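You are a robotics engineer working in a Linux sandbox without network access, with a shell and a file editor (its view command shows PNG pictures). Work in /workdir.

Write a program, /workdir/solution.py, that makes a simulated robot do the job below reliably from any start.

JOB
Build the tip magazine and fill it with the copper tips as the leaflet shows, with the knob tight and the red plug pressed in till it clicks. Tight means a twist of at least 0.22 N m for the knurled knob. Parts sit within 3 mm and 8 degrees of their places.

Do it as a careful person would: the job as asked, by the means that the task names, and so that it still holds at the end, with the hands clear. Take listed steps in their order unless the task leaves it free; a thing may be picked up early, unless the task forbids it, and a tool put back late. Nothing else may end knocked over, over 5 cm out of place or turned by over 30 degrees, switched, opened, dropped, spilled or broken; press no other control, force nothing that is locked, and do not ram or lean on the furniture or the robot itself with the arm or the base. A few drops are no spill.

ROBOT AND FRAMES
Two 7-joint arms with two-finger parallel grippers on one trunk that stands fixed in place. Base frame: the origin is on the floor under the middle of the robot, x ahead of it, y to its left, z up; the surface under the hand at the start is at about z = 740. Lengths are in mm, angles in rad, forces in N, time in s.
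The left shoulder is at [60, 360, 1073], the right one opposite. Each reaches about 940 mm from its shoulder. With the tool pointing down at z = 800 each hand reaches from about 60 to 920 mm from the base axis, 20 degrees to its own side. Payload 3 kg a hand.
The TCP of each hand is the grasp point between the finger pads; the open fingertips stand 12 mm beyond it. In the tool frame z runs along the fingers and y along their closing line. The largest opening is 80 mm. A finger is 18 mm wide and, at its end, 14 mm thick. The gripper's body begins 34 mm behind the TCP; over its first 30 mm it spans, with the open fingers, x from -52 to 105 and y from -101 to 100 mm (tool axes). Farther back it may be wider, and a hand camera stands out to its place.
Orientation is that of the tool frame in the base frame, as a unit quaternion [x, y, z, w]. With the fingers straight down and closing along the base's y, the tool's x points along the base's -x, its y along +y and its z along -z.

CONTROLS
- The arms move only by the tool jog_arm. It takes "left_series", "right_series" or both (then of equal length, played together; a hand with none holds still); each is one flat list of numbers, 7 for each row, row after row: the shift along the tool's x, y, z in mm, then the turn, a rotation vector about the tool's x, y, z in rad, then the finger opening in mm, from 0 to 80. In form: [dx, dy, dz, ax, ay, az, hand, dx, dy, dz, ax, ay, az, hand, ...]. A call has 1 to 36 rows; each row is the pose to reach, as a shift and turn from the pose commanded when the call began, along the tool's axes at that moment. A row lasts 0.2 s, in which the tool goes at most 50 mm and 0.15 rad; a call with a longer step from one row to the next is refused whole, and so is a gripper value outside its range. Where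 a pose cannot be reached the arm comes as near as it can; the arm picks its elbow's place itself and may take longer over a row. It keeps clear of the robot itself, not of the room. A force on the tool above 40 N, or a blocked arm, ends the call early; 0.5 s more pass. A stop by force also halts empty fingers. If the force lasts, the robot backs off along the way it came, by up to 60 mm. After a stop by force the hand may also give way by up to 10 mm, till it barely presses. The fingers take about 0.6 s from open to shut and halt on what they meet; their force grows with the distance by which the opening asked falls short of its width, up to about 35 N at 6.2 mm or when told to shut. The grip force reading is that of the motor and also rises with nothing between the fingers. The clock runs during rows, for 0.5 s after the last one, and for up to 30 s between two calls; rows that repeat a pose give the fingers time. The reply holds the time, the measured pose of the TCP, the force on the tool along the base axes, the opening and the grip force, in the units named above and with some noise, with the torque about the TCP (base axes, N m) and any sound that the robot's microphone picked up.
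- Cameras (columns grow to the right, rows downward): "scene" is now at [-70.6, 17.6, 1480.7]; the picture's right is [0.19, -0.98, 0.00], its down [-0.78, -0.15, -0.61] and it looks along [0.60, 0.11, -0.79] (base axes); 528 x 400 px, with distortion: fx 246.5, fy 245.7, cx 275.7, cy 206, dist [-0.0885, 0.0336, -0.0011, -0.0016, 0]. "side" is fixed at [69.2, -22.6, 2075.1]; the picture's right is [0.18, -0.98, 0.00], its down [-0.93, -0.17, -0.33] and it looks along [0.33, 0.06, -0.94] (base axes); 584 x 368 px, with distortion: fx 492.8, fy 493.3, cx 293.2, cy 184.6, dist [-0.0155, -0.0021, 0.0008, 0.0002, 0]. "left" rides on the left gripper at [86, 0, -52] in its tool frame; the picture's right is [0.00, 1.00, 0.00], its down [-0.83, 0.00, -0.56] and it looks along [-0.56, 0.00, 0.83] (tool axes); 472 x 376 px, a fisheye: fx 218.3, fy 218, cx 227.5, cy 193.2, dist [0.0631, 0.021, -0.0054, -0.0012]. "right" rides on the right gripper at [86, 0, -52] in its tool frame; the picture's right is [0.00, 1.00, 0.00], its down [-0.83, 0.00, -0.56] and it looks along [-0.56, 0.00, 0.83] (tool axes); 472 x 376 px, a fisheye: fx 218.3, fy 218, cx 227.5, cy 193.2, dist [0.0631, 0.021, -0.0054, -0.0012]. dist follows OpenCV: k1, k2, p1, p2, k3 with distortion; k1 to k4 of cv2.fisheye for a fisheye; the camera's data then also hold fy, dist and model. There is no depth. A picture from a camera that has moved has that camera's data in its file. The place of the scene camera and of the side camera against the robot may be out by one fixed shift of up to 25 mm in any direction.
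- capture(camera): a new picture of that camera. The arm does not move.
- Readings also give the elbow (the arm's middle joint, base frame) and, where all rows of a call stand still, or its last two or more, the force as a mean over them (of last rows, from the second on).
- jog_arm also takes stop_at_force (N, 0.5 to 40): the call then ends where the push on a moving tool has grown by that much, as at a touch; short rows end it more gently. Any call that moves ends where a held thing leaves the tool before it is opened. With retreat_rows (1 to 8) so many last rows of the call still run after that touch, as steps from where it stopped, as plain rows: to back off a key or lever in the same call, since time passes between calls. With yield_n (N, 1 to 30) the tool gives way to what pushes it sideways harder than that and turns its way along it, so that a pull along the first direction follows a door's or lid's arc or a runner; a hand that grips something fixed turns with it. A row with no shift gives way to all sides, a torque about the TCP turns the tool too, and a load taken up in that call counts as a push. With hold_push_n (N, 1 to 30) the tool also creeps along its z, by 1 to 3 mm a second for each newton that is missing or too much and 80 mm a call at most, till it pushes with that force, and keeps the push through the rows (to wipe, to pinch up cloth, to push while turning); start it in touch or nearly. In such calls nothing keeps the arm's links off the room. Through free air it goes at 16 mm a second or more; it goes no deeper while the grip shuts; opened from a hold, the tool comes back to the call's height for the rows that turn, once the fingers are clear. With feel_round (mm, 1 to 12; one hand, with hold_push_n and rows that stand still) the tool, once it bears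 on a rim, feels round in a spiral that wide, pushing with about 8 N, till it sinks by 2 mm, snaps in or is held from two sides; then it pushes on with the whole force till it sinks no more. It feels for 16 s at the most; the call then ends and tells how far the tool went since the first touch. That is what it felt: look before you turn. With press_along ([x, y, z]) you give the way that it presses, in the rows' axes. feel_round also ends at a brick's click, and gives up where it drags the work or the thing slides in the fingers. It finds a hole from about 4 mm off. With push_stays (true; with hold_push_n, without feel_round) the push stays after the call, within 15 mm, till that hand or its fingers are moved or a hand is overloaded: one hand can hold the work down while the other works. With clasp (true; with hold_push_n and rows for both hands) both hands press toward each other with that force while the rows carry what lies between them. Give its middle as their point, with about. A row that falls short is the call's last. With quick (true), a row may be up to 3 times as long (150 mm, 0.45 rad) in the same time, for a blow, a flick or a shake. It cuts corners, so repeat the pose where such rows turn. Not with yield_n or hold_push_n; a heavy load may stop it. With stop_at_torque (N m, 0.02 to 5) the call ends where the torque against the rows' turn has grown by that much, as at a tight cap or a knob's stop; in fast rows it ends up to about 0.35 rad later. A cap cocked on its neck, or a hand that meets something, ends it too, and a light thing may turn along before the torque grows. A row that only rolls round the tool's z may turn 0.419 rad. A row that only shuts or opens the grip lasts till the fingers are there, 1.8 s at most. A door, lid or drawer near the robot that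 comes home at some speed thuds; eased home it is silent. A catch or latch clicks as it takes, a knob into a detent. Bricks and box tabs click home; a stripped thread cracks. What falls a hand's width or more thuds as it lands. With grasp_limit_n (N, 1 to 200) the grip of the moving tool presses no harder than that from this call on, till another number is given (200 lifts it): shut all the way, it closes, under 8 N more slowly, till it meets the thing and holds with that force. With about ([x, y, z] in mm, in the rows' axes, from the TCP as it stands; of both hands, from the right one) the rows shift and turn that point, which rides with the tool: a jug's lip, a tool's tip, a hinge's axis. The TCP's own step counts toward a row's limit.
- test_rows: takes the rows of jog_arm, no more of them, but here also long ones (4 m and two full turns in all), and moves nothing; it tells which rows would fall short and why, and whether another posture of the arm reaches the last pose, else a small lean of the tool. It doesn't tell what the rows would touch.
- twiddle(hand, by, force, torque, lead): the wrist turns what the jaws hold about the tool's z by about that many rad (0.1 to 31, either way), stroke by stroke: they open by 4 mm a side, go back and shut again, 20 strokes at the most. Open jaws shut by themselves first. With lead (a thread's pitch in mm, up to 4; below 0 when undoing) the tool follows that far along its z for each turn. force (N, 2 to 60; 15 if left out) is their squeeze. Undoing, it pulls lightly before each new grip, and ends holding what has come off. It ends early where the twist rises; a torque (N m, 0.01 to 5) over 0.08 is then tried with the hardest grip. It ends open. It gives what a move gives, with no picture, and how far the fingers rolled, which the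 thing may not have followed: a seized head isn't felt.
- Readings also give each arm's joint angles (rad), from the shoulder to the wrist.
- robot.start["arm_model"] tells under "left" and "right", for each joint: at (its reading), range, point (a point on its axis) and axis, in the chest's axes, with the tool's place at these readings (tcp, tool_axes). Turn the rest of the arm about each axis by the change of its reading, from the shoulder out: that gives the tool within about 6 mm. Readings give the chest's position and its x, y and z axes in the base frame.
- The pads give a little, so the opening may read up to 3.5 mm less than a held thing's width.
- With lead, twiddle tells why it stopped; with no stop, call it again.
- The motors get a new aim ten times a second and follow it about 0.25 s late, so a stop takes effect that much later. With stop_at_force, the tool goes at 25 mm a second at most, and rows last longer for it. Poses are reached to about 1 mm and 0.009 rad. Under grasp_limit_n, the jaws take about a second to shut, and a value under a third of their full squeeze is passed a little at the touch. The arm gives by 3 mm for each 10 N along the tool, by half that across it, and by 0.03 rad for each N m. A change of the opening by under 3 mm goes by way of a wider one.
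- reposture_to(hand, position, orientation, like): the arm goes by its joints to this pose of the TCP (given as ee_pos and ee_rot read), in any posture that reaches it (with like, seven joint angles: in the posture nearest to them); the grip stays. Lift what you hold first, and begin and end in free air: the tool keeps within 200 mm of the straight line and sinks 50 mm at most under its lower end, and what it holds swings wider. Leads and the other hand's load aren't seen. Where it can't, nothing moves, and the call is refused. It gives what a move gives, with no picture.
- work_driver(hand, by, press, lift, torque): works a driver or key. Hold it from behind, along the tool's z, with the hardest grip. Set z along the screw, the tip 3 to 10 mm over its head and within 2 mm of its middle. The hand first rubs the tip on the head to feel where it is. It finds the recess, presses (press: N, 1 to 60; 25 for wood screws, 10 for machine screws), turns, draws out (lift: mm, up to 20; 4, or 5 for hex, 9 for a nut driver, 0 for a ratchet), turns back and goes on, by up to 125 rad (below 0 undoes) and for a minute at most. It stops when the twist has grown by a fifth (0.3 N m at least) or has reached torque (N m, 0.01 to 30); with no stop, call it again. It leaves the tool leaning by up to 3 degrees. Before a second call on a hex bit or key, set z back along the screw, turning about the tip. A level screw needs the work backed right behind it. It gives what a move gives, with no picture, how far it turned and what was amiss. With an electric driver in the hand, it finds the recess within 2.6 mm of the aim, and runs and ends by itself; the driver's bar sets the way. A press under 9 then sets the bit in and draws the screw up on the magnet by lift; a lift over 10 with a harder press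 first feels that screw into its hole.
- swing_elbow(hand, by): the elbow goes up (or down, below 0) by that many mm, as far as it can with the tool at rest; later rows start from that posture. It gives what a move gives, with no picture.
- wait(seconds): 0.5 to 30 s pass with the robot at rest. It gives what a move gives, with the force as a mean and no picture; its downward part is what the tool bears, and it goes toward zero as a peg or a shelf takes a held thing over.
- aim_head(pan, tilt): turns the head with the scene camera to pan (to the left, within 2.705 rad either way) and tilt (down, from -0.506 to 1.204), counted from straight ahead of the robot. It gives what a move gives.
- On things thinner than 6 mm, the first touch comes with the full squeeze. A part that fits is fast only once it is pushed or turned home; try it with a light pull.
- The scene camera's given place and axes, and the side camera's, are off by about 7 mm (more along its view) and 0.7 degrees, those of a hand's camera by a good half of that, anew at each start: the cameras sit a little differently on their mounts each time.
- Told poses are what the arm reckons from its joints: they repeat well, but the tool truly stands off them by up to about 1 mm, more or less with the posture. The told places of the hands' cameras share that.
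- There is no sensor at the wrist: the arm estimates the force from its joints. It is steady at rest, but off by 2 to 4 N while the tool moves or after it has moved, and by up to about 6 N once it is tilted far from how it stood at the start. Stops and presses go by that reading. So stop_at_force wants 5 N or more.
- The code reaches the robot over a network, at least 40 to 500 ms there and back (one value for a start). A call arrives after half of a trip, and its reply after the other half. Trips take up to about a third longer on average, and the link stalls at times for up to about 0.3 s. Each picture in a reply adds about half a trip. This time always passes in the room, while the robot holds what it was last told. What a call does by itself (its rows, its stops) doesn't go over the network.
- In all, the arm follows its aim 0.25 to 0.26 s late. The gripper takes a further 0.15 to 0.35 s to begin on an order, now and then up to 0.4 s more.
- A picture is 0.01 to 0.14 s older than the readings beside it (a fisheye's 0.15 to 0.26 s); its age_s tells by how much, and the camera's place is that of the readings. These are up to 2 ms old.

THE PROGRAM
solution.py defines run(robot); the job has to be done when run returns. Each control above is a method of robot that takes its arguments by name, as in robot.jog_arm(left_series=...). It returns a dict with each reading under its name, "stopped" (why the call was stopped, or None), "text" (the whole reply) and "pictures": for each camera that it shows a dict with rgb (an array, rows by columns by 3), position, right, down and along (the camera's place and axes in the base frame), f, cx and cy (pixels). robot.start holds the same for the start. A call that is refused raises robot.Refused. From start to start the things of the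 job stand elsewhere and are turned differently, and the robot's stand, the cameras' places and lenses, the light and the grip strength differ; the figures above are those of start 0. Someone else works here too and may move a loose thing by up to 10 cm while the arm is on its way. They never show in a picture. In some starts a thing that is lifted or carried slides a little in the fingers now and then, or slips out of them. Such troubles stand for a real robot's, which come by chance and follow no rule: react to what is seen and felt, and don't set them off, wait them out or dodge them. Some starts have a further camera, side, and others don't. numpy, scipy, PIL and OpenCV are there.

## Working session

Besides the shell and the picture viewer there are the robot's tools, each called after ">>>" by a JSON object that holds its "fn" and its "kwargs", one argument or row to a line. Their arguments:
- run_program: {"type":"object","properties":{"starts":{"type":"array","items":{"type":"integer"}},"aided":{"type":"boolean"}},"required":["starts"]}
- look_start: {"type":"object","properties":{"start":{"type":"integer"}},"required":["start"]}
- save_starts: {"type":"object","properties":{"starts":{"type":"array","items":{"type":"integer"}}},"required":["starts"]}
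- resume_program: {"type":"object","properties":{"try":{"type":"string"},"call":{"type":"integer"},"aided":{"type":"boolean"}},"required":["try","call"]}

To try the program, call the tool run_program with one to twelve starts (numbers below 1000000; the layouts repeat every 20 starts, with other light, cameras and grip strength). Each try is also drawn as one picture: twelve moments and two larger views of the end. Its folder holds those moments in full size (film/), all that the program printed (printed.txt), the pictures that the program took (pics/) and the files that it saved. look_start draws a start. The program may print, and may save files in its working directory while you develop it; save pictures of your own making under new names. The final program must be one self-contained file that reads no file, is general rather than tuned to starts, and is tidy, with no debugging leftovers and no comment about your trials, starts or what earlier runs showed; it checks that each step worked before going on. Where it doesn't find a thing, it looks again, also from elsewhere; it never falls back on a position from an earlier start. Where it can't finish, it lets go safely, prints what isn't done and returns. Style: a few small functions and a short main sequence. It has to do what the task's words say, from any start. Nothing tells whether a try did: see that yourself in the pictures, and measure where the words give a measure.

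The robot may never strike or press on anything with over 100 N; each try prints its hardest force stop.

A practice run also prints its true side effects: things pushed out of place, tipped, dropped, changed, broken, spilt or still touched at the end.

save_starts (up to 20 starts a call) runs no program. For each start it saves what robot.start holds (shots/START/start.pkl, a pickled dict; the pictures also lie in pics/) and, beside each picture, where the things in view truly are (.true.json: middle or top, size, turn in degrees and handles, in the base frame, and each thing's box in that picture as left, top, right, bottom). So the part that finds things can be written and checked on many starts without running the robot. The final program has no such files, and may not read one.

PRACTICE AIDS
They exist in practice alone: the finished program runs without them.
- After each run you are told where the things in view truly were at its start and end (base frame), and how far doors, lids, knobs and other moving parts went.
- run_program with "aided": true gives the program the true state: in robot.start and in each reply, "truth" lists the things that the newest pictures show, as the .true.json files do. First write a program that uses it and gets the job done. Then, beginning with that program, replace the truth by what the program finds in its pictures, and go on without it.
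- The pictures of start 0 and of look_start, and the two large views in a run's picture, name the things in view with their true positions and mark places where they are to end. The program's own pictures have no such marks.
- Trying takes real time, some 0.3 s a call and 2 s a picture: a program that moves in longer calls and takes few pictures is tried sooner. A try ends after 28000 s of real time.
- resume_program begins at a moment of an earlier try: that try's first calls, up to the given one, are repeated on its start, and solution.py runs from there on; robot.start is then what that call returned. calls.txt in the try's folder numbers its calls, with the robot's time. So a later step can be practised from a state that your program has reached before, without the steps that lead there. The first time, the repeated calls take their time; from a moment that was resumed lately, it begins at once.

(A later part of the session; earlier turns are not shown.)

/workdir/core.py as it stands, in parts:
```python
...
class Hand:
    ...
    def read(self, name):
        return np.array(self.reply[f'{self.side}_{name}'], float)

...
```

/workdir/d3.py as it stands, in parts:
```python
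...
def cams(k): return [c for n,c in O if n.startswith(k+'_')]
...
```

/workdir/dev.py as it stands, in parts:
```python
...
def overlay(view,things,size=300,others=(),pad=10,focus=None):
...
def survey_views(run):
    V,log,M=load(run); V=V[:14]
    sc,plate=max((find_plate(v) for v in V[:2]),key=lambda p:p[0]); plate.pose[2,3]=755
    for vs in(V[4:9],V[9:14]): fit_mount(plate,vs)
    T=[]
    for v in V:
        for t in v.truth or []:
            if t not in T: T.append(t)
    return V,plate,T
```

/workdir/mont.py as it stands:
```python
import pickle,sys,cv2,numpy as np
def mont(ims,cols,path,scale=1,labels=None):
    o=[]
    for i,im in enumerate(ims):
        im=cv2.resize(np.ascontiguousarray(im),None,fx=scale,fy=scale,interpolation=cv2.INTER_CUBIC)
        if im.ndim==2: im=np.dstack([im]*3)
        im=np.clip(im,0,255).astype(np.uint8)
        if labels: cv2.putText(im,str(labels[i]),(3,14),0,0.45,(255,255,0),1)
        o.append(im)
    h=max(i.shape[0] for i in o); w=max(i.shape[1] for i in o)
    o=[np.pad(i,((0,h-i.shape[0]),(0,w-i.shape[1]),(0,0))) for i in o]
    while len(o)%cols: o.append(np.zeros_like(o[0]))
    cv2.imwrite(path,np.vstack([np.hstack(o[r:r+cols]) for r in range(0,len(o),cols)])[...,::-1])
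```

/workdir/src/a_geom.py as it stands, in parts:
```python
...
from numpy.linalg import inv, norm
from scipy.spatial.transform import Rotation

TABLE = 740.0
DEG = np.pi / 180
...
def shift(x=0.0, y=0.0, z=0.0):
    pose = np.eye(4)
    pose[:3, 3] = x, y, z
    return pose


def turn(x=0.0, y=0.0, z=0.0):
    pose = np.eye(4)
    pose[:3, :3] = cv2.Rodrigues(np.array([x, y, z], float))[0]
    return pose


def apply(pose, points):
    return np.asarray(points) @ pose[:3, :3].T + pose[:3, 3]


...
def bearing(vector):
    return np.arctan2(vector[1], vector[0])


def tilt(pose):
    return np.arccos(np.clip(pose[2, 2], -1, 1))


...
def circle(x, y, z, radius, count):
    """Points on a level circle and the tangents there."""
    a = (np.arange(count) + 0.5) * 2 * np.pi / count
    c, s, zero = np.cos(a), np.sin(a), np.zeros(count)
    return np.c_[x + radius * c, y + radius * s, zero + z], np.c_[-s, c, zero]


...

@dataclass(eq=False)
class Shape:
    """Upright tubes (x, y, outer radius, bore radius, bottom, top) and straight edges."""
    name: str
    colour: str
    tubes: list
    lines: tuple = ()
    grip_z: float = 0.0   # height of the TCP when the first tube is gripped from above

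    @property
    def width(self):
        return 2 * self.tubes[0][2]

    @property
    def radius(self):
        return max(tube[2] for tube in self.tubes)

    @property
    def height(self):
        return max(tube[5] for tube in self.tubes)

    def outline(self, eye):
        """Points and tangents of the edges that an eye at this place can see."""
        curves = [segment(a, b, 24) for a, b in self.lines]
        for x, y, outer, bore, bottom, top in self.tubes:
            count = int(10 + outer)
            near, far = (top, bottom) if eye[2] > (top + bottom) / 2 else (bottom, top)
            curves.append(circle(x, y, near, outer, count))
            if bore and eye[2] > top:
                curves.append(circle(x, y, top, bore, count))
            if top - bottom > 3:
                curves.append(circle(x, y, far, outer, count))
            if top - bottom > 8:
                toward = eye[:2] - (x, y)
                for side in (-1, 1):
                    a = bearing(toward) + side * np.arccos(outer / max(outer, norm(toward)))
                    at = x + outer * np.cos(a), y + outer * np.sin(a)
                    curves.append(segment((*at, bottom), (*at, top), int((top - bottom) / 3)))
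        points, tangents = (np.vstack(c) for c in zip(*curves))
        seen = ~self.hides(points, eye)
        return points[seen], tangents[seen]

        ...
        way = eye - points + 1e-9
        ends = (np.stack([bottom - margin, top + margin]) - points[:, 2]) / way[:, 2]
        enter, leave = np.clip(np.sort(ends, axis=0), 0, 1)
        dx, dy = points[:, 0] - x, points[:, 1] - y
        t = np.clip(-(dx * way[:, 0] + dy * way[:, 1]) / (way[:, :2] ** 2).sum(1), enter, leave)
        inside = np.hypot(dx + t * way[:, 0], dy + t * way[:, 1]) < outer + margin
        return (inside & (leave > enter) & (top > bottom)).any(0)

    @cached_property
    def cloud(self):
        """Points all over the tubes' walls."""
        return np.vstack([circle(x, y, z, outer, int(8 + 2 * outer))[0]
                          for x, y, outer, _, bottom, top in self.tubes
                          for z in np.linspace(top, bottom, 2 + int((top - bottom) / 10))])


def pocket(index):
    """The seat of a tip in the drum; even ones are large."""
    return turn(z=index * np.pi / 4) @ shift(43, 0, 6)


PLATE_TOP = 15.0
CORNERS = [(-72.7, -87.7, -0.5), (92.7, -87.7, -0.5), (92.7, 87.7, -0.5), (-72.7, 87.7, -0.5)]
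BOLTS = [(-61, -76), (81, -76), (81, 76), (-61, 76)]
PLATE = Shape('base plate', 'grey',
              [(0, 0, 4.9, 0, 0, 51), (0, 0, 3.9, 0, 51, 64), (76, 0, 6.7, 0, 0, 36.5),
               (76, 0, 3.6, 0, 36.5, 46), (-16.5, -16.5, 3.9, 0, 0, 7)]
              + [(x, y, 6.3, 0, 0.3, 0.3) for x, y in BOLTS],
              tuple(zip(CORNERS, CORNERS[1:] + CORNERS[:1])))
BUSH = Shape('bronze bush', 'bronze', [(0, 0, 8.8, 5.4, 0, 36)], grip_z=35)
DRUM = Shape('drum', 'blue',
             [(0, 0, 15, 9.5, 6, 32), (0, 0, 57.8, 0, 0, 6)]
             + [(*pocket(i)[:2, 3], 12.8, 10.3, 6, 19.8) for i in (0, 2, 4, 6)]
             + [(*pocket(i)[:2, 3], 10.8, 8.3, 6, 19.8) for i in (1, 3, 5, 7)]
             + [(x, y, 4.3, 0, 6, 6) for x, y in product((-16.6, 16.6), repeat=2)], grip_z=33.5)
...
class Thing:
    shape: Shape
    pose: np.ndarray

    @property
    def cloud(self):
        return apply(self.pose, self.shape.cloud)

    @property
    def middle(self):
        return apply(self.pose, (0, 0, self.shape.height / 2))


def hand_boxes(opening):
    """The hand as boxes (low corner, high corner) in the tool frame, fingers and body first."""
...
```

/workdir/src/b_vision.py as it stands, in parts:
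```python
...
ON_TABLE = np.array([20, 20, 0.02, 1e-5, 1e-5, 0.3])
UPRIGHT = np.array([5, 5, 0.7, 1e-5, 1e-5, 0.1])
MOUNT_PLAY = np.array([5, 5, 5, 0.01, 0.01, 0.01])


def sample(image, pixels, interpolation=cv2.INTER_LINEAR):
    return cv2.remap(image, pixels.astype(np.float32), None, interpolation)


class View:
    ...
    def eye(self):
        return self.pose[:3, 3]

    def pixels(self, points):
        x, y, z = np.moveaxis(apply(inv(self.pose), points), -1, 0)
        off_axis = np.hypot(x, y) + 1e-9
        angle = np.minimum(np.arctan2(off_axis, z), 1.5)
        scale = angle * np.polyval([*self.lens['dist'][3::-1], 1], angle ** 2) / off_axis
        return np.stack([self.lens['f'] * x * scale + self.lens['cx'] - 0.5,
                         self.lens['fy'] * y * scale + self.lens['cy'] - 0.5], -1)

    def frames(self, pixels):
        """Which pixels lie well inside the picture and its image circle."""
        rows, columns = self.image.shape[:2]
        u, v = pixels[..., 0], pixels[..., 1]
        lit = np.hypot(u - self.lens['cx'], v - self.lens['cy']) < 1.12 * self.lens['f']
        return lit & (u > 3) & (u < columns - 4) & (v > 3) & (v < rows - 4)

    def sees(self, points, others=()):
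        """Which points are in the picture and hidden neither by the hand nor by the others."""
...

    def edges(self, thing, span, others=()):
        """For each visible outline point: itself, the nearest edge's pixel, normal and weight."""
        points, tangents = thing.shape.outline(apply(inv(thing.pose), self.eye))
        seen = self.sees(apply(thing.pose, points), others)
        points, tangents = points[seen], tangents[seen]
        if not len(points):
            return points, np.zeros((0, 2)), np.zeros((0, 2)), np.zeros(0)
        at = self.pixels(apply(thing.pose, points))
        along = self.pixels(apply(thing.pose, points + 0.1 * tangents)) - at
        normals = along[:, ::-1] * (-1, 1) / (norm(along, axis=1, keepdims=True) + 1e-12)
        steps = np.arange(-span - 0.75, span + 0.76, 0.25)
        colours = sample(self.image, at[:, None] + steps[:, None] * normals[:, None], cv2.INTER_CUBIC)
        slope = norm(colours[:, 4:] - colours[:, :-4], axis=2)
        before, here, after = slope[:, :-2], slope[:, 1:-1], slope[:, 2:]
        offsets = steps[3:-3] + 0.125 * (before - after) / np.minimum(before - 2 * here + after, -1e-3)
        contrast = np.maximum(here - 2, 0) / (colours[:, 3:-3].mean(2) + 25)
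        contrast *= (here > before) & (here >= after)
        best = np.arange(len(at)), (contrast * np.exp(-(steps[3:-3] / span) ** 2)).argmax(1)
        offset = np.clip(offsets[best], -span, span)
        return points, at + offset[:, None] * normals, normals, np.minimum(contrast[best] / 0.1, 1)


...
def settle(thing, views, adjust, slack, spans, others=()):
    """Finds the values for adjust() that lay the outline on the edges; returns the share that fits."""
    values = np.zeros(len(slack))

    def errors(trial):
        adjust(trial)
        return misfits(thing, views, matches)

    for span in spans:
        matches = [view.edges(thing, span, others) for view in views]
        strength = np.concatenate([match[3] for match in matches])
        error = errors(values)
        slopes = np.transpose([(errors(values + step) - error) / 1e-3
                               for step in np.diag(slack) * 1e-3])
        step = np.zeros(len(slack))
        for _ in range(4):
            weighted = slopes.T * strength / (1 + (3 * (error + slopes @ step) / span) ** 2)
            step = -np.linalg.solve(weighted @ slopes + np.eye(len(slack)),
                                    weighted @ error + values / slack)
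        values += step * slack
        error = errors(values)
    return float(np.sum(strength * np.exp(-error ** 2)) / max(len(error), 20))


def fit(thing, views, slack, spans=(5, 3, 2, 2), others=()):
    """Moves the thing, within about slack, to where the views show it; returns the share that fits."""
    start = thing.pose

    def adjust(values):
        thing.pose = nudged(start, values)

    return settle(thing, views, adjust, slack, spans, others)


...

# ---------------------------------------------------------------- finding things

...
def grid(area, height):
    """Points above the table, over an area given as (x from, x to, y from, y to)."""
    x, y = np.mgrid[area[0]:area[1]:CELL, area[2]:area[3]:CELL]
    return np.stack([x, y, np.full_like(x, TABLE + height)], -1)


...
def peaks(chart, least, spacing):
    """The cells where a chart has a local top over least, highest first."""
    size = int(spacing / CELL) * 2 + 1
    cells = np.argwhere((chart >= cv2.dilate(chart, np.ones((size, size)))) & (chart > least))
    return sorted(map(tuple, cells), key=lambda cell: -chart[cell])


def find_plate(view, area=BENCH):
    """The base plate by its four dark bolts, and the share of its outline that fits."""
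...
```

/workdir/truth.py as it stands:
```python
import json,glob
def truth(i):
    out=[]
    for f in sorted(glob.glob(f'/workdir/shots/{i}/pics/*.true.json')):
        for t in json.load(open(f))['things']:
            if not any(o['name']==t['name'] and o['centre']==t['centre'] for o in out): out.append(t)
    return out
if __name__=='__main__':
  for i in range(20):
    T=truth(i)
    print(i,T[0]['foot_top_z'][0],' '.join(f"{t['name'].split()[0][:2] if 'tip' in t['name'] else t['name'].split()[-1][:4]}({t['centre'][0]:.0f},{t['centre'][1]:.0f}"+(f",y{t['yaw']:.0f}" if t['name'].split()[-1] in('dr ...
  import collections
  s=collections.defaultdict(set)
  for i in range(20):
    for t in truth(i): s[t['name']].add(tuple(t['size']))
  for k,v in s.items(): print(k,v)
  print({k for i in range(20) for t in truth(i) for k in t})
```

```bash
cd /workdir; python3 - <<'E'
from d3 import *
def rack(p):
    C=[(a*p['hx'],b*p['hy'],p['h']) for a,b in((-1,-1),(1,-1),(1,1),(-1,1))]
    return [(a*p['ax'],b*p['ay'],p['r' if a>0 else 's'],0,p['h']-.1,p['h'],'t') for a in(-.5,.5) for b in(-1.5,-.5,.5,1.5)],[(C[i-1],C[i]) for i in range(4)]
c=cams('rack'); c+= [cc for n,cc in O if n in('plate_-120_150_0','plate_-180_150_0','plate_-180_90_0','plate_-60_150_0')]
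par=dict(x=542.5,y=-164.5,z=740,yaw=0,hx=41,hy=84,h=18.5,ax=42,ay=42,r=10.5,s=8.5); fit(c,rack,par,[k for k in par if k!='z'])
E
python3 - <<'E'
import re
s=open('/workdir/src/a_geom.py').read()
s=s.replace("count = int(10 + outer)","count = 20 if outer < 30 else 70").replace("int((top - bottom) / 3)))","7))")
s=s.replace("""    grip_z: float = 0.0   # height of the TCP when the first tube is gripped from above
""","""    grip_z: float = 0.0        # height of the TCP when the first tube is gripped from above
    rests: tuple = ((0, 0),)   # the (yaw, tilt), in degrees, in which it may lie on the table
""")
s=s.replace('''        """Points all over the tubes' walls."""
        return np.vstack([circle(x, y, z, outer, int(8 + 2 * outer))[0]
                          for x, y, outer, _, bottom, top in self.tubes
                          for z in np.linspace(top, bottom, 2 + int((top - bottom) / 10))])
''','''        """Points all over the tubes' walls and along the straight edges."""
        return np.vstack([circle(x, y, z, outer, int(8 + 2 * outer))[0]
                          for x, y, outer, _, bottom, top in self.tubes
                          for z in np.linspace(top, bottom, 2 + int((top - bottom) / 10))]
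                         + [np.linspace(a, b, 40) for a, b in self.lines])
''')
a=s.index('PLATE_TOP = 15.0'); b=s.index('@dataclass(eq=False)\nclass Thing')
s=s[:a]+'''def rectangle(x0, x1, half_width, z0, z1):
    corners = [(x0, -half_width, z0), (x0, half_width, z0), (x1, half_width, z1), (x1, -half_width, z1)]
    return tuple(zip(corners, corners[1:] + corners[:1]))


def turned(step, tilted=0, within=360):
    return tuple((yaw, tilted) for yaw in range(0, within, step))


PLATE_TOP = 15.0
EITHER_END = ((0, 0), (0, 180))
PLATE = Shape('base plate', None,
              [(0, 0, 4.9, 0, 0, 51), (0, 0, 3.9, 0, 51, 64), (76, 0, 6.7, 0, 0, 36.5),
               (76, 0, 3.6, 0, 36.5, 46), (-16.5, -16.5, 3.9, 0, 0, 7)]
              + [(x, y, 6.3, 0, 0.3, 0.3) for x, y in product((-61, 81), (-76, 76))],
              rectangle(-72.7, 92.7, 87.7, -0.5, -0.5))
RACK = Shape('rack', None,
             [(x, y, 9.5 + x / 21, 0, 18, 18) for x, y in product((-21, 21), (-63, -21, 21, 63))],
             rectangle(-41, 41, 84, 18, 18))
LEAFLET = Shape('leaflet', 'white', [], rectangle(0, 190, 210, 0, 265))
BUSH = Shape('bronze bush', 'bronze', [(0, 0, 8.8, 5.4, 0, 36)],
             grip_z=35, rests=((0, 0),) + turned(30, 90, 180))
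DRUM = Shape('drum', 'blue',
             [(0, 0, 15, 9.5, 6, 32), (0, 0, 57.8, 0, 0, 6)]
             + [(*pocket(i)[:2, 3], 12.8, 10.3, 6, 19.8) for i in (0, 2, 4, 6)]
             + [(*pocket(i)[:2, 3], 10.8, 8.3, 6, 19.8) for i in (1, 3, 5, 7)]
             + [(x, y, 4.3, 0, 6, 6) for x, y in product((-16.6, 16.6), repeat=2)],
             grip_z=33.5, rests=turned(10, within=90))
LARGE = Shape('large tip', 'copper', [(0, 0, 9.9, 7.2, 2.5, 27), (0, 0, 7.5, 0, 0, 2.5)],
              grip_z=28, rests=EITHER_END + turned(30, 90))
SMALL = Shape('small tip', 'copper', [(0, 0, 7.9, 5.5, 2, 25), (0, 0, 6, 0, 0, 2)],
              grip_z=28, rests=EITHER_END + turned(30, 90))
COVER = Shape('cover', 'amber',
              [(0, 0, 13.8, 6, 4, 16), (0, 0, 60, 0, 1, 4), (-43, 0, 11.8, 0, 4, 4),
               (76, 0, 4.4, 0, 4, 4)],
              (((44, -38.8, 4), (80.5, -10, 4)), ((44, 38.8, 4), (80.5, 10, 4))),
              grip_z=18, rests=turned(12))
KNOB = Shape('knob', None, [(0, 0, 16.7, 4.7, 4.5, 19), (0, 0, 10, 0, 0, 4.5)], grip_z=17)
PLUG = Shape('red plug', 'red',
             [(0, 0, 7.9, 0, 7.5, 20.3), (0, 0, 15, 0, 5, 6.3), (0, 0, 12, 0, 0, 5)],
             grip_z=22, rests=EITHER_END + turned(30, 117))


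'''+s[b:]
open('/workdir/src/a_geom.py','w').write(s)

s=open('/workdir/src/b_vision.py').read()
s=s[:s.index('# ---------------------------------------------------------------- finding')]
s=s.replace('''MOUNT_PLAY = np.array([5, 5, 5, 0.01, 0.01, 0.01])
''','''MOUNT_PLAY = np.array([5, 5, 5, 0.01, 0.01, 0.01])
# Least and greatest hue, saturation and brightness, with the table taken as a grey of brightness 1.
COLOURS = {'red': ((-18, 0.35, 0.15), (10, 1, 9)), 'copper': ((10, 0.3, 0.12), (29, 1, 9)),
           'amber': ((29, 0.25, 0.4), (40, 0.56, 9)), 'bronze': ((34, 0.52, 0.12), (58, 1, 9)),
           'blue': ((200, 0.35, 0.12), (240, 1, 9)), 'white': ((-60, 0, 1.45), (300, 0.25, 9))}
''')
s=s.replace('''    def pixels(self, points):''','''    @cached_property
    def hsv(self):
        middle = self.image[20:250:3, 60:410:3].reshape(-1, 3) + 1
        grey = np.median(middle / middle.mean(1, keepdims=True), 0) * np.median(middle.mean(1))
        hsv = cv2.cvtColor(self.image / grey, cv2.COLOR_RGB2HSV)
        hsv[..., 0] = (hsv[..., 0] + 60) % 360 - 60
        return hsv

    @cached_property
    def masks(self):
        return {colour: cv2.inRange(self.hsv, *np.array(limits, float)) // 255
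                for colour, limits in COLOURS.items()}

    def pixels(self, points):''')
s=s.replace('''    def edges(self, thing''','''    @cached_property
    def open_sight(self):
        """1 where the picture shows the room, 0 on the hand and outside the image circle."""
        sight = self.frames(np.indices(self.image.shape[1::-1]).T).astype(np.uint8, order='C')
        for low, high in hand_boxes(self.opening)[:7]:
            box = np.array(list(product(*np.linspace(low - 1.5, high + 1.5, 5).T)))
            cv2.fillConvexPoly(sight, self.hull(apply(self.tool, box)), 0, shift=3)
        return sight

    def hull(self, points):
        return cv2.convexHull(np.round(self.pixels(points) * 8).astype(np.int32))

    def overlap(self, thing):
        """How well the thing's silhouette agrees with the patch of its colour, from 0 to 1."""
        if thing.shape.colour is None:
            return 1.0
        pieces = [np.vstack([circle(x, y, z, outer, 20)[0] for z in ends])
                  for x, y, outer, _, *ends in thing.shape.tubes]
        pieces += [np.vstack(thing.shape.lines)] if thing.shape.lines else []
        body = np.zeros_like(self.open_sight)
        for piece in pieces:
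            cv2.fillConvexPoly(body, self.hull(apply(thing.pose, piece)), 1, shift=3)
        patch = self.masks[thing.shape.colour] & cv2.dilate(body, np.ones((13, 13)))
        return np.count_nonzero(body & patch) / (np.count_nonzero((body | patch) & self.open_sight) + 1)

    def edges(self, thing''')
s=s.replace('''    return float(np.sum(strength * np.exp(-error ** 2)) / max(len(error), 20))
''','''    return strength * np.exp(-error ** 2)


def share(support):
    """How much of an outline was found, from 0 to 1."""
    return support.sum() / max(len(support), 20)
''').replace('on the edges; returns the share that fits','on the edges; returns each point\'s support').replace('show it; returns the share that fits.','show it.')
open('/workdir/src/b_vision.py','w').write(s)
E
cat > src/c_find.py <<'E'
# ---------------------------------------------------------------- finding things

BENCH = (220, 1100, -560, 640)
CELL = 2.0


def grid(area, height):
    """Points above the table, over an area given as (x from, x to, y from, y to)."""
    x, y = np.mgrid[area[0]:area[1]:CELL, area[2]:area[3]:CELL]
    return np.stack([x, y, np.full_like(x, TABLE + height)], -1)


def around(point, reach):
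    return point[0] - reach, point[0] + reach, point[1] - reach, point[1] + reach


def blur(chart, sigma):
    return ndimage.gaussian_filter(chart, sigma / CELL)


def peaks(chart, least, spacing):
    """The cells where a chart has a local top over least, highest first."""
    tops = chart >= ndimage.maximum_filter(chart, int(spacing / CELL) * 2 + 1)
    cells = []
    for cell in sorted(np.argwhere(tops & (chart > least)), key=lambda c: -chart[tuple(c)]):
        if all(norm(cell - other) > spacing / CELL for other in cells):
            cells.append(tuple(cell))
    return cells


def chart_of(views, points, read):
    """The mean of read(view, pixels) on a grid, the nearer views counting more."""
    total, weights = 0, 1e-3
    for view in views:
        pixels = view.pixels(points)
        weight = sample(view.open_sight, pixels) * (250 / norm(points - view.eye, axis=2)) ** 3
        total, weights = total + weight * read(view, pixels), weights + weight
    return total / weights


def colour_chart(views, points, colour):
    return chart_of(views, points, lambda view, pixels: sample(view.masks[colour], pixels))


def edge_directions(view, pixels):
    """Edges as complex numbers: twice the normal's angle, with a length that nears 1 when clear."""
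    light = np.log(sample(view.image[..., 0], pixels) + 20)
    slope = ndimage.sobel(light, 0) + 1j * ndimage.sobel(light, 1)
    return slope ** 2 / (abs(slope) ** 2 + 0.1)


def match_template(chart, points, template, values, yaws, spin):
    """Where a template of valued points agrees best with a chart, as poses, best first."""
    spectrum, found = fft.fft2(chart.astype(np.complex64)), []
    for yaw in yaws:
        kernel = np.zeros(chart.shape, np.complex64)
        cells = np.round(apply(turn(z=yaw), template)[:, :2] / CELL).astype(int)
        np.add.at(kernel, tuple((cells % chart.shape).T), values * np.exp(1j * spin * yaw))
        votes = fft.ifft2(spectrum * fft.fft2(kernel).conj()).real
        for cell in peaks(votes, 0.5 * votes.max(), 20)[:12]:
            found.append((votes[cell], shift(*points[cell][:2], TABLE) @ turn(z=yaw)))
    return [pose for _, pose in sorted(found, key=lambda pair: -pair[0])]


def match_face(shape, views, area, face, lift=0.0, yaws=(0,)):
    """Likely poses of an upright shape, by the edges of its face at that height."""
    points = grid(area, face + lift)
    template, tangents = shape.outline(np.array([0, 0, 1e4]))
    level = (abs(template[:, 2] - face) < 1) & (tangents[:, 2] == 0)
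    values = -(tangents[level, 0] + 1j * tangents[level, 1]) ** 2
    chart = blur(chart_of(views, points, edge_directions), 1.2)
    return [shift(z=lift) @ pose for pose in match_template(chart, points, template[level], values, yaws, 2)]


def nearest_views(views, point, count=3, others=()):
    corners = point + np.array([(0, 0, 0), (12, 0, 0), (-12, 0, 0), (0, 12, 0), (0, -12, 0)])
    showing = [view for view in views if view.sees(corners, others).sum() > 3]
    return sorted(showing, key=lambda view: norm(view.eye - point))[:count]


def find_fixture(shape, views, face, lift=0.0):
    """The base plate or the rack, or None."""
    found = [(0.5, None)]
    for pose in match_face(shape, views, BENCH, face, lift, np.arange(-90, 90, 2) * DEG)[:6]:
        near = nearest_views(views, pose[:3, 3])
        middle = np.mean(shape.lines, (0, 1))
        for flip in (np.eye(4), shift(2 * middle[0]) @ turn(z=np.pi)) if near else ():
            thing = Thing(shape, pose @ flip)
            found.append((share(fit(thing, near, ON_TABLE + (0, 0, 6, 0, 0, 0))), thing))
    return max(found, key=lambda pair: pair[0])[1]


def find_leaflet(views):
    """The leaflet, by the long white edge on which it stands."""
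    points = grid(BENCH, 4)
    template = np.array(list(product(range(-15, 16, 3), range(-240, 241, 3), [0])))
    values = np.where((template[:, 0] > 0) & (abs(template[:, 1]) < 210), 1.0, -0.6)
    chart = colour_chart(views, points, 'white')
    return Thing(LEAFLET, match_template(chart, points, template, values, np.arange(-50, 50, 2) * DEG, 0)[0])


def resting(shape, point, yaw=0.0, tilted=0.0):
    """The pose of a shape lying on the table with its middle over a point."""
    pose = turn(z=yaw) @ turn(y=tilted) @ shift(z=-shape.height / 2)
    lowest = apply(pose, shape.cloud)[:, 2].min() if tilted else pose[2, 3]
    return shift(point[0], point[1], TABLE - lowest) @ pose


def identify(shapes, point, views, others=()):
    """Which of the shapes lies at this point, and how; None if none of them does."""
    def weigh(thing, spans):
        support = fit(thing, views, ON_TABLE, spans, others)
        overlap = np.mean([view.overlap(thing) for view in views])
        thing.quality = share(support) * overlap
        return max((support - 0.35).sum(), 0) * overlap

    guesses = [Thing(shape, resting(shape, point, yaw * DEG, tilted * DEG))
               for shape in shapes for yaw, tilted in shape.rests]
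    guesses.sort(key=lambda thing: -weigh(thing, (6, 3)))
    return max(guesses[:4], key=lambda thing: weigh(thing, (3, 2, 2)))


def find_parts(shape, views, area, others=()):
    """All parts of this shape's colour that lie on the table in the area, the clearest first."""
    if shape.colour:
        points = grid(area, min(shape.height / 2, 12))
        chart = blur(colour_chart(views, points, shape.colour), 0.55 * shape.radius)
        places = [points[cell] for cell in peaks(chart, 0.3, 1.3 * shape.radius)[:20]]
    else:
        places = [pose[:3, 3] for pose in match_face(shape, views, area, shape.height)]
    shapes = (LARGE, SMALL) if shape.colour == 'copper' else (shape,)
    found = [identify(shapes, place, near, others) for place in places
             if (near := nearest_views(views, place, others=others))]
    return sorted(found, key=lambda thing: -thing.quality)


E
sed -i 's/^from scipy.spatial.transform import Rotation/from scipy import fft, ndimage\nfrom scipy.spatial.transform import Rotation/; s/^    pose: np.ndarray$/    pose: np.ndarray\n    quality: float = 0.0/' src/a_geom.py
python3 - <<'E'
s=open('/workdir/dev.py').read()
s=s.replace("sc,plate=max((find_plate(v) for v in V[:2]),key=lambda p:p[0]); plate.pose[2,3]=755","plate=find_fixture(PLATE,V[:1],0,15) or find_fixture(PLATE,V[1:2],0,15); plate.pose[2,3]=755")
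s+='''
NAME={'bronze bush':BUSH,'magazine drum':DRUM,'large copper tip':LARGE,'small copper tip':SMALL,'amber magazine cover':COVER,'knurled knob':KNOB,'dust plug':PLUG}
def versus(t,T):
    m=apply(t.pose,(12.5,0,8)) if t.shape is COVER else t.middle
    c=[x for x in T if x['name'] in NAME]
    if not c: return None,99
    b=min(c,key=lambda x:norm(np.array(x['centre'])-m)); return b,(m-b['centre'])[:2]
'''
open('/workdir/dev.py','w').write(s)
E
cat > t_find.py <<'E'
from dev import *
for r in sys.argv[1:]:
    t0=time.time()
    V,p,T=survey_views(r); rack=find_fixture(RACK,V,18); lf=find_leaflet(V)
    print(r,p.pose[:3,3],rack and (rack.pose[:3,3]-p.pose[:3,3],round(bearing(rack.pose[:,0])/DEG)),apply(lf.pose,(95,0,0)),bearing(lf.pose[:,0])/DEG-90,[(t['name'][:5],t['centre'],t['yaw'],t['size'][::2]) for t in T if t['name'] not in NAME],round(time.time()-t0,1))
    for sh in(BUSH,DRUM,LARGE,COVER,KNOB,PLUG):
        t0=time.time(); o=[]
        for t in find_parts(sh,V,BENCH):
            b,e=versus(t,T); good=norm(e)<4 and NAME[b['name']] is t.shape and abs(tilt(t.pose)/DEG-b['tilt'])<10
            o.append(f'{t.quality:.2f}'+(f'({e[0]:.1f},{e[1]:.1f})' if good else f'X{t.middle[:2].round()}' if t.quality>.3 else 'x')+(f'T{tilt(t.pose)/DEG:.0f},{bearing(t.pose[:,2])/DEG:.0f}' if good and b['tilt'] else ''))
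        print('  ',sh.name,' '.join(o),f'{time.time()-t0:.1f}s')
E
python3 t_find.py 005_start{1,4,10,11}
```

```text
med 0.316 1595 {'x': 542.67, 'y': -164.05, 'yaw': 0.18, 'hx': 40.88, 'hy': 84.29, 'h': 17.86, 'ax': 41.6, 'ay': 41.98, 'r': 10.21, 's': 8.3}
005_start1 [577.34 170.52 755.  ] (array([ -34.23, -235.55,  -15.07]), 0) [877.56 210.5  740.  ] -80.0 [('leafl', [878.0, 212.0, 873.0], -80.0, [420.0, 265.0]), ('steel', [888.0, 630.0, 761.0], -90.0, [150.0, 42.0]), ('clipb', [888.0, -310.0, 749.0], -82.0, [228.0, 18.0])] 4.6
   bronze bush 0.50(0.6,0.5) 0.3s
   drum 0.78X[ 719. -562.] 0.77(0.3,-1.1) 0.08x 0.06x 1.9s
   large tip 0.97(-0.4,-1.3) 0.59(-0.1,-0.1)T90,86 0.52(0.3,0.6) 0.50(-0.2,0.6) 0.46(0.0,-0.7) 0.41(-0.6,-0.6) 0.41(-0.2,-0.0) 0.38(-0.6,-0.8) 0.31X[1073.  244.] 0.09x 0.08x 0.08x 0.04x 0.04x 0.03x 4.7s
   cover 0.64(0.1,-0.8) 0.8s
   knob 0.78(0.2,-0.6) 0.36X[598. 410.] 0.4s
   red plug 0.62(0.3,0.4) 0.5s
005_start4 [677.66  20.18 755.  ] (array([ -35.22, -235.12,  -14.54]), 0) [954.77 -14.63 740.  ] -94.0 [('steel', [988.0, 480.0, 761.0], -90.0, [150.0, 42.0]), ('leafl', [956.0, -18.0, 873.0], -93.0, [420.0, 265.0]), ('clipb', [988.0, -460.0, 749.0], -82.0, [228.0, 18.0])] 4.6
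   bronze bush 0.46(-0.5,-0.7) 0.13x 0.12x 0.11x 0.07x 0.06x 0.05x 0.05x 0.03x 0.03x 0.03x 0.02x 0.02x 0.02x 0.02x 0.01x 0.01x 2.0s
   drum 0.63(-0.5,-1.2) 0.8s
   large tip 20.88(-1.8,-0.3) 11.71X[977. 112.] 0.54(-1.0,-0.3) 0.52(-0.6,0.2) 0.51(-1.1,0.2) 0.50(-1.6,-0.7) 0.49(-0.8,-0.5) 0.47(-0.7,0.5) 0.44(-1.5,-2.0) 0.32X[1104. -309.] 0.12x 0.10x 0.07x 0.07x 0.05x 0.04x 0.03x 0.03x 0.03x 0.00x 6.0s
   cover 0.18x 0.8s
   knob 0.69(-1.3,0.5) 0.41X[1067.  617.] 0.37X[ 668. -284.] 0.32X[ 668. -147.] 0.30X[739. 230.] 0.4s
   red plug 0.58(-1.1,-0.4) 0.4s
005_start10 [577.93  70.15 755.  ] (array([ -35.38, -235.02,  -15.28]), 0) [882.77  91.37 740.  ] -94.0 [('leafl', [885.0, 94.0, 873.0], -94.0, [420.0, 265.0]), ('steel', [888.0, 530.0, 761.0], -90.0, [150.0, 42.0]), ('clipb', [888.0, -410.0, 749.0], -82.0, [228.0, 18.0])] 4.0
   bronze bush 0.54(-0.6,-0.7) 0.3s
   drum 0.65(-0.2,0.3) 0.9s
   large tip 0.62X[1013.   79.] 0.58(0.4,0.3) 0.55(-1.1,-0.6) 0.54(-0.5,-0.1)T90,6 0.51(-0.2,0.7) 0.49(-0.2,0.2) 0.49(-0.4,-0.5) 0.49(-0.4,0.0) 0.47(0.5,-0.8) 0.11x 0.09x 0.07x 0.00x 4.0s
   cover 0.51(-1.0,0.0) 0.00x 1.3s
   knob 0.67(-0.3,0.1) 0.39X[443. 320.] 0.38X[407. 248.] 0.35X[584. 333.] 0.34X[567. -95.] 0.33X[ 568. -235.] 0.31X[392. 281.] 0.29x 0.28x 0.28x 0.22x 0.22x 0.6s
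   red plug 0.71(-0.4,-0.2) 0.4s
005_start11 [677.16 169.9  755.  ] (array([ -34.65, -234.98,  -15.11]), 0) [966.08  84.78 740.  ] -98.0 [('steel', [988.0, 630.0, 761.0], -90.0, [150.0, 42.0]), ('leafl', [968.0, 89.0, 873.0], -98.0, [420.0, 265.0]), ('clipb', [988.0, -310.0, 749.0], -82.0, [228.0, 18.0])] 4.6
   bronze bush 0.57(0.5,0.1) 0.27x 0.22x 0.16x 0.13x 0.13x 0.12x 0.09x 0.07x 0.05x 0.05x 0.04x 0.03x 0.03x 0.02x 0.02x 1.7s
   drum 0.64(1.2,-0.6) 0.08x 1.0s
   large tip 43.33(-2.0,-0.7) 3.16X[1094.  -69.] 0.88(-1.9,-0.4) 0.53(-0.9,-0.7) 0.52X[771. -96.] 0.51(-0.7,-1.3) 0.50(0.4,-0.9) 0.44(-0.1,0.6) 0.43X[1004.  215.] 0.43(-0.5,0.9) 0.08x 0.08x 0.07x 0.03x 0.01x 4.7s
   cover 0.19x 0.7s
   knob 0.70(-1.1,-0.4) 0.44X[943. 427.] 0.44X[631. 502.] 0.43X[684. 464.] 0.37X[ 269. -180.] 0.36X[ 723. -261.] 0.26x 0.4s
   red plug 0.67(-1.3,-2.1) 0.4s
```

```bash
cd /workdir; python3 - <<'E'
s=open('/workdir/src/b_vision.py').read()
s=s.replace('''            box = np.array(list(product(*np.linspace(low - 1.5, high + 1.5, 5).T)))
            cv2.fillConvexPoly(sight, self.hull(apply(self.tool, box)), 0, shift=3)
''','''            cuts = np.linspace(low[1] - 1, high[1] + 1, 2 + int((high[1] - low[1]) / 20))
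            for ys in zip(cuts, cuts[1:]):
                box = list(product((low[0] - 1, high[0] + 1), ys, (low[2] - 1, high[2] + 1)))
                cv2.fillConvexPoly(sight, self.hull(apply(self.tool, box)), 0, shift=3)
''')
s=s.replace('''        patch = self.masks[thing.shape.colour] & cv2.dilate(body, np.ones((13, 13)))
        return np.count_nonzero(body & patch) / (np.count_nonzero((body | patch) & self.open_sight) + 1)
''','''        patch = self.masks[thing.shape.colour] & cv2.dilate(body, np.ones((13, 13))) & self.open_sight
        return np.count_nonzero(body & patch) / (np.count_nonzero(body & self.open_sight | patch) + 1)
''')
open('/workdir/src/b_vision.py','w').write(s)
from dev import *
ims=[];lab=[]
for r,sh,at in(('005_start11',COVER,(928,423)),('005_start4',COVER,(732,245)),('005_start11',LARGE,(773,-93)),('005_start4',LARGE,(734,-149)),('005_start10',BUSH,(569,241))):
    V,p,T=survey_views(r)
    t=find_parts(sh,V,around(at,100 if sh is COVER else 30))[0]
    for v in nearest_views(V,t.middle):
        t2=Thing(t.shape,t.pose); s=share(fit(t2,[v],ON_TABLE*1e-3,(2,)))
        ims.append(overlay(v,[t],250)); lab.append(f'{t.shape.name[:5]} s{s:.2f} o{v.overlap(t):.2f} t{tilt(t.pose)/DEG:.0f}')
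        rgb=v.lens['rgb']; v.lens={**v.lens,'rgb':np.dstack([v.masks[sh.colour]*150+v.open_sight*50]*3)}; ims.append(overlay(v,[t],250)); lab.append('')
mont(ims,6,'v/a.png',labels=lab)
E
```

```text
(no output)
```

View /workdir/v/a.png

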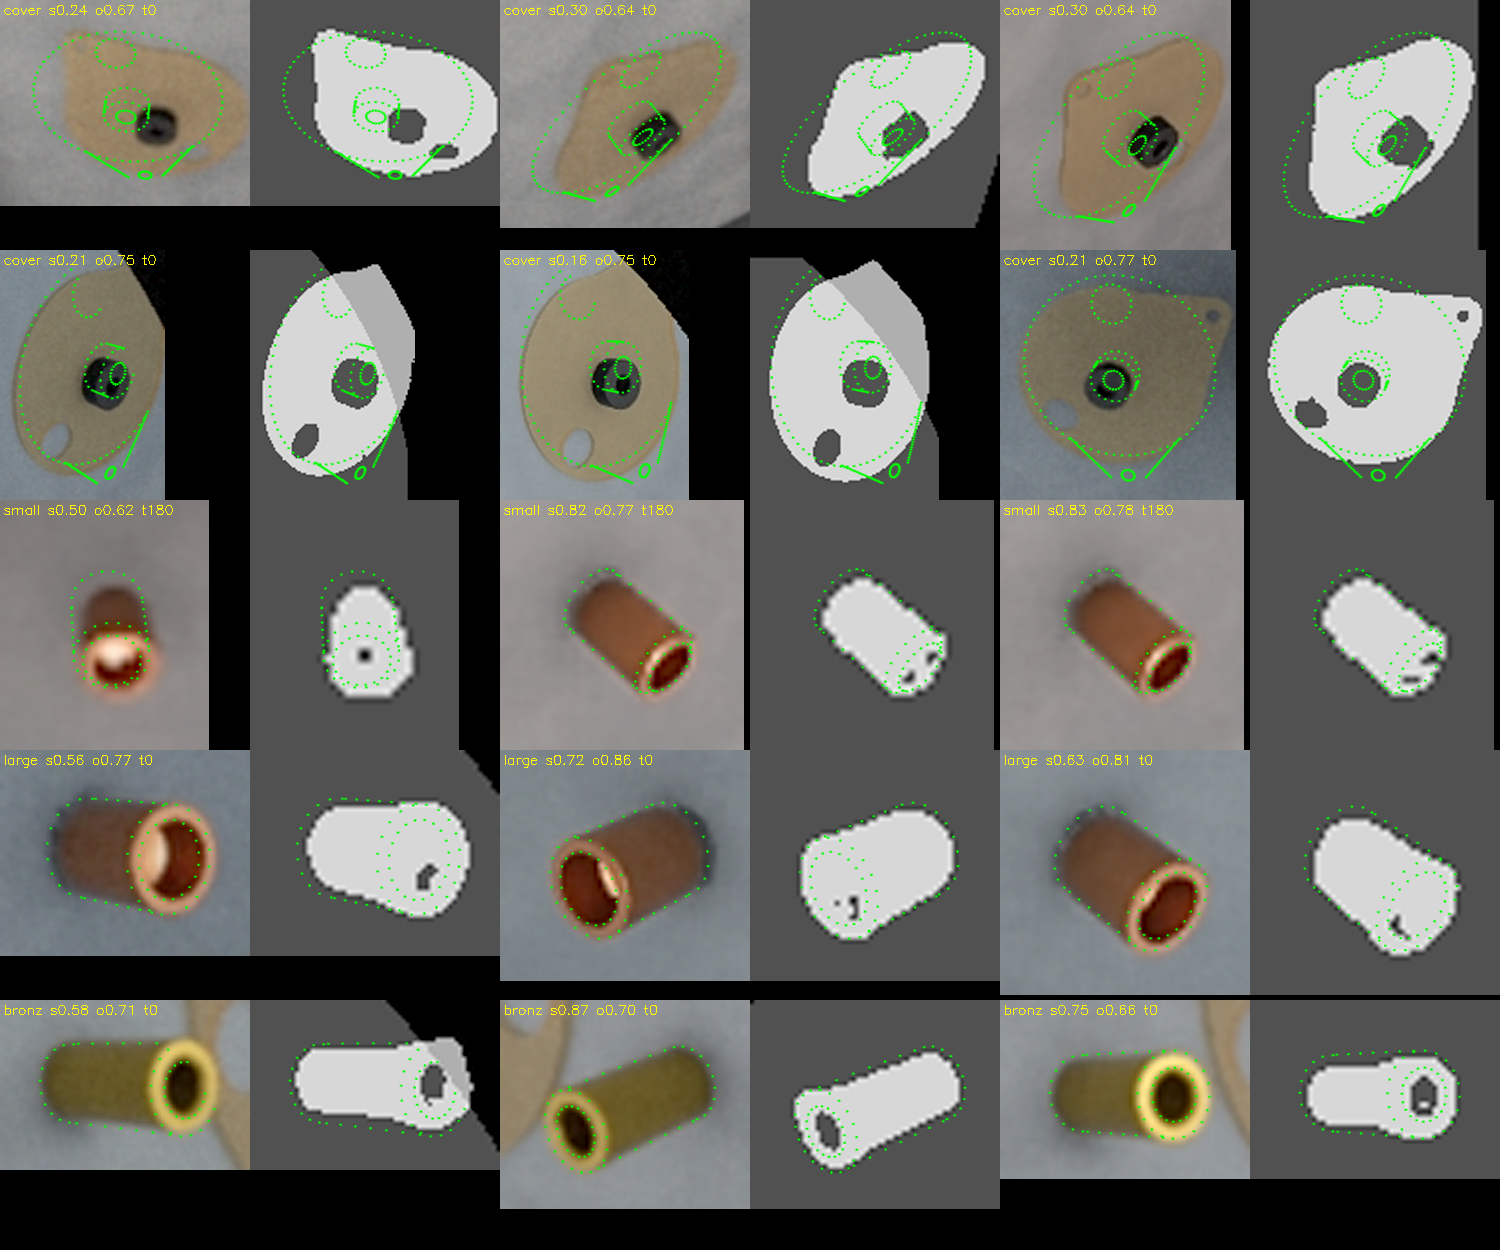

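```bash
cd /workdir; python3 - <<'E'
s=open('/workdir/src/a_geom.py').read()
s=s.replace("[(0, 0, 9.9, 7.2, 2.5, 27), (0, 0, 7.5, 0, 0, 2.5)]","[(0, 0, 9.9, 7.2, 3, 27)]").replace("[(0, 0, 7.9, 5.5, 2, 25), (0, 0, 6, 0, 0, 2)]","[(0, 0, 7.9, 5.5, 3, 25)]")
open('/workdir/src/a_geom.py','w').write(s)
s=open('/workdir/src/c_find.py').read()
s=s.replace('''        points = grid(area, min(shape.height / 2, 12))
        chart = blur(colour_chart(views, points, shape.colour), 0.55 * shape.radius)
        places = [points[cell] for cell in peaks(chart, 0.3, 1.3 * shape.radius)[:20]]
''','''        points = grid(area, 0.4 * shape.height)
        disc = cv2.getStructuringElement(cv2.MORPH_ELLIPSE, (round(shape.radius / CELL) * 2 + 1,) * 2)
        chart = cv2.filter2D(colour_chart(views, points, shape.colour), -1, disc / disc.sum())
        places = [points[cell] for cell in peaks(blur(chart, 3), 0.3, 1.3 * shape.radius)[:20]]
''').replace("return max((support - 0.35).sum(), 0) * overlap","return (support * overlap - 0.2).sum()")
open('/workdir/src/c_find.py','w').write(s)
from dev import *
ims=[];lab=[]
for r,sh,at in(('005_start1',LARGE,(537,58)),('005_start10',LARGE,(577,-46)),('005_start11',LARGE,(773,-93))):
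    V,p,T=survey_views(r)
    t=find_parts(sh,V,around(at,30))[0]
    vs=nearest_views(V,t.middle,8); row=[]
    for v in vs:
        q=v.pixels(t.middle).astype(int); sl=np.s_[max(q[1]-22,0):q[1]+22,max(q[0]-22,0):q[0]+22]
        ims.append(v.lens['rgb'][sl]); h=v.hsv[sl]; row.append(np.dstack([np.clip((22-h[...,0])*25,0,255)*(h[...,1]>.3),np.clip((h[...,1]-.6)*700,0,255),0*h[...,0]]))
        lab.append(f'{t.pose[:3,2]@(v.eye-t.middle)/norm(v.eye-t.middle):.2f}')
    pad=[ims[0]*0]*(8-len(vs)); ims+=pad+row+pad; lab+=['']*(16-len(vs))
mont(ims,8,'v/a.png',4,labels=lab)
E
```

```text
(no output)
```

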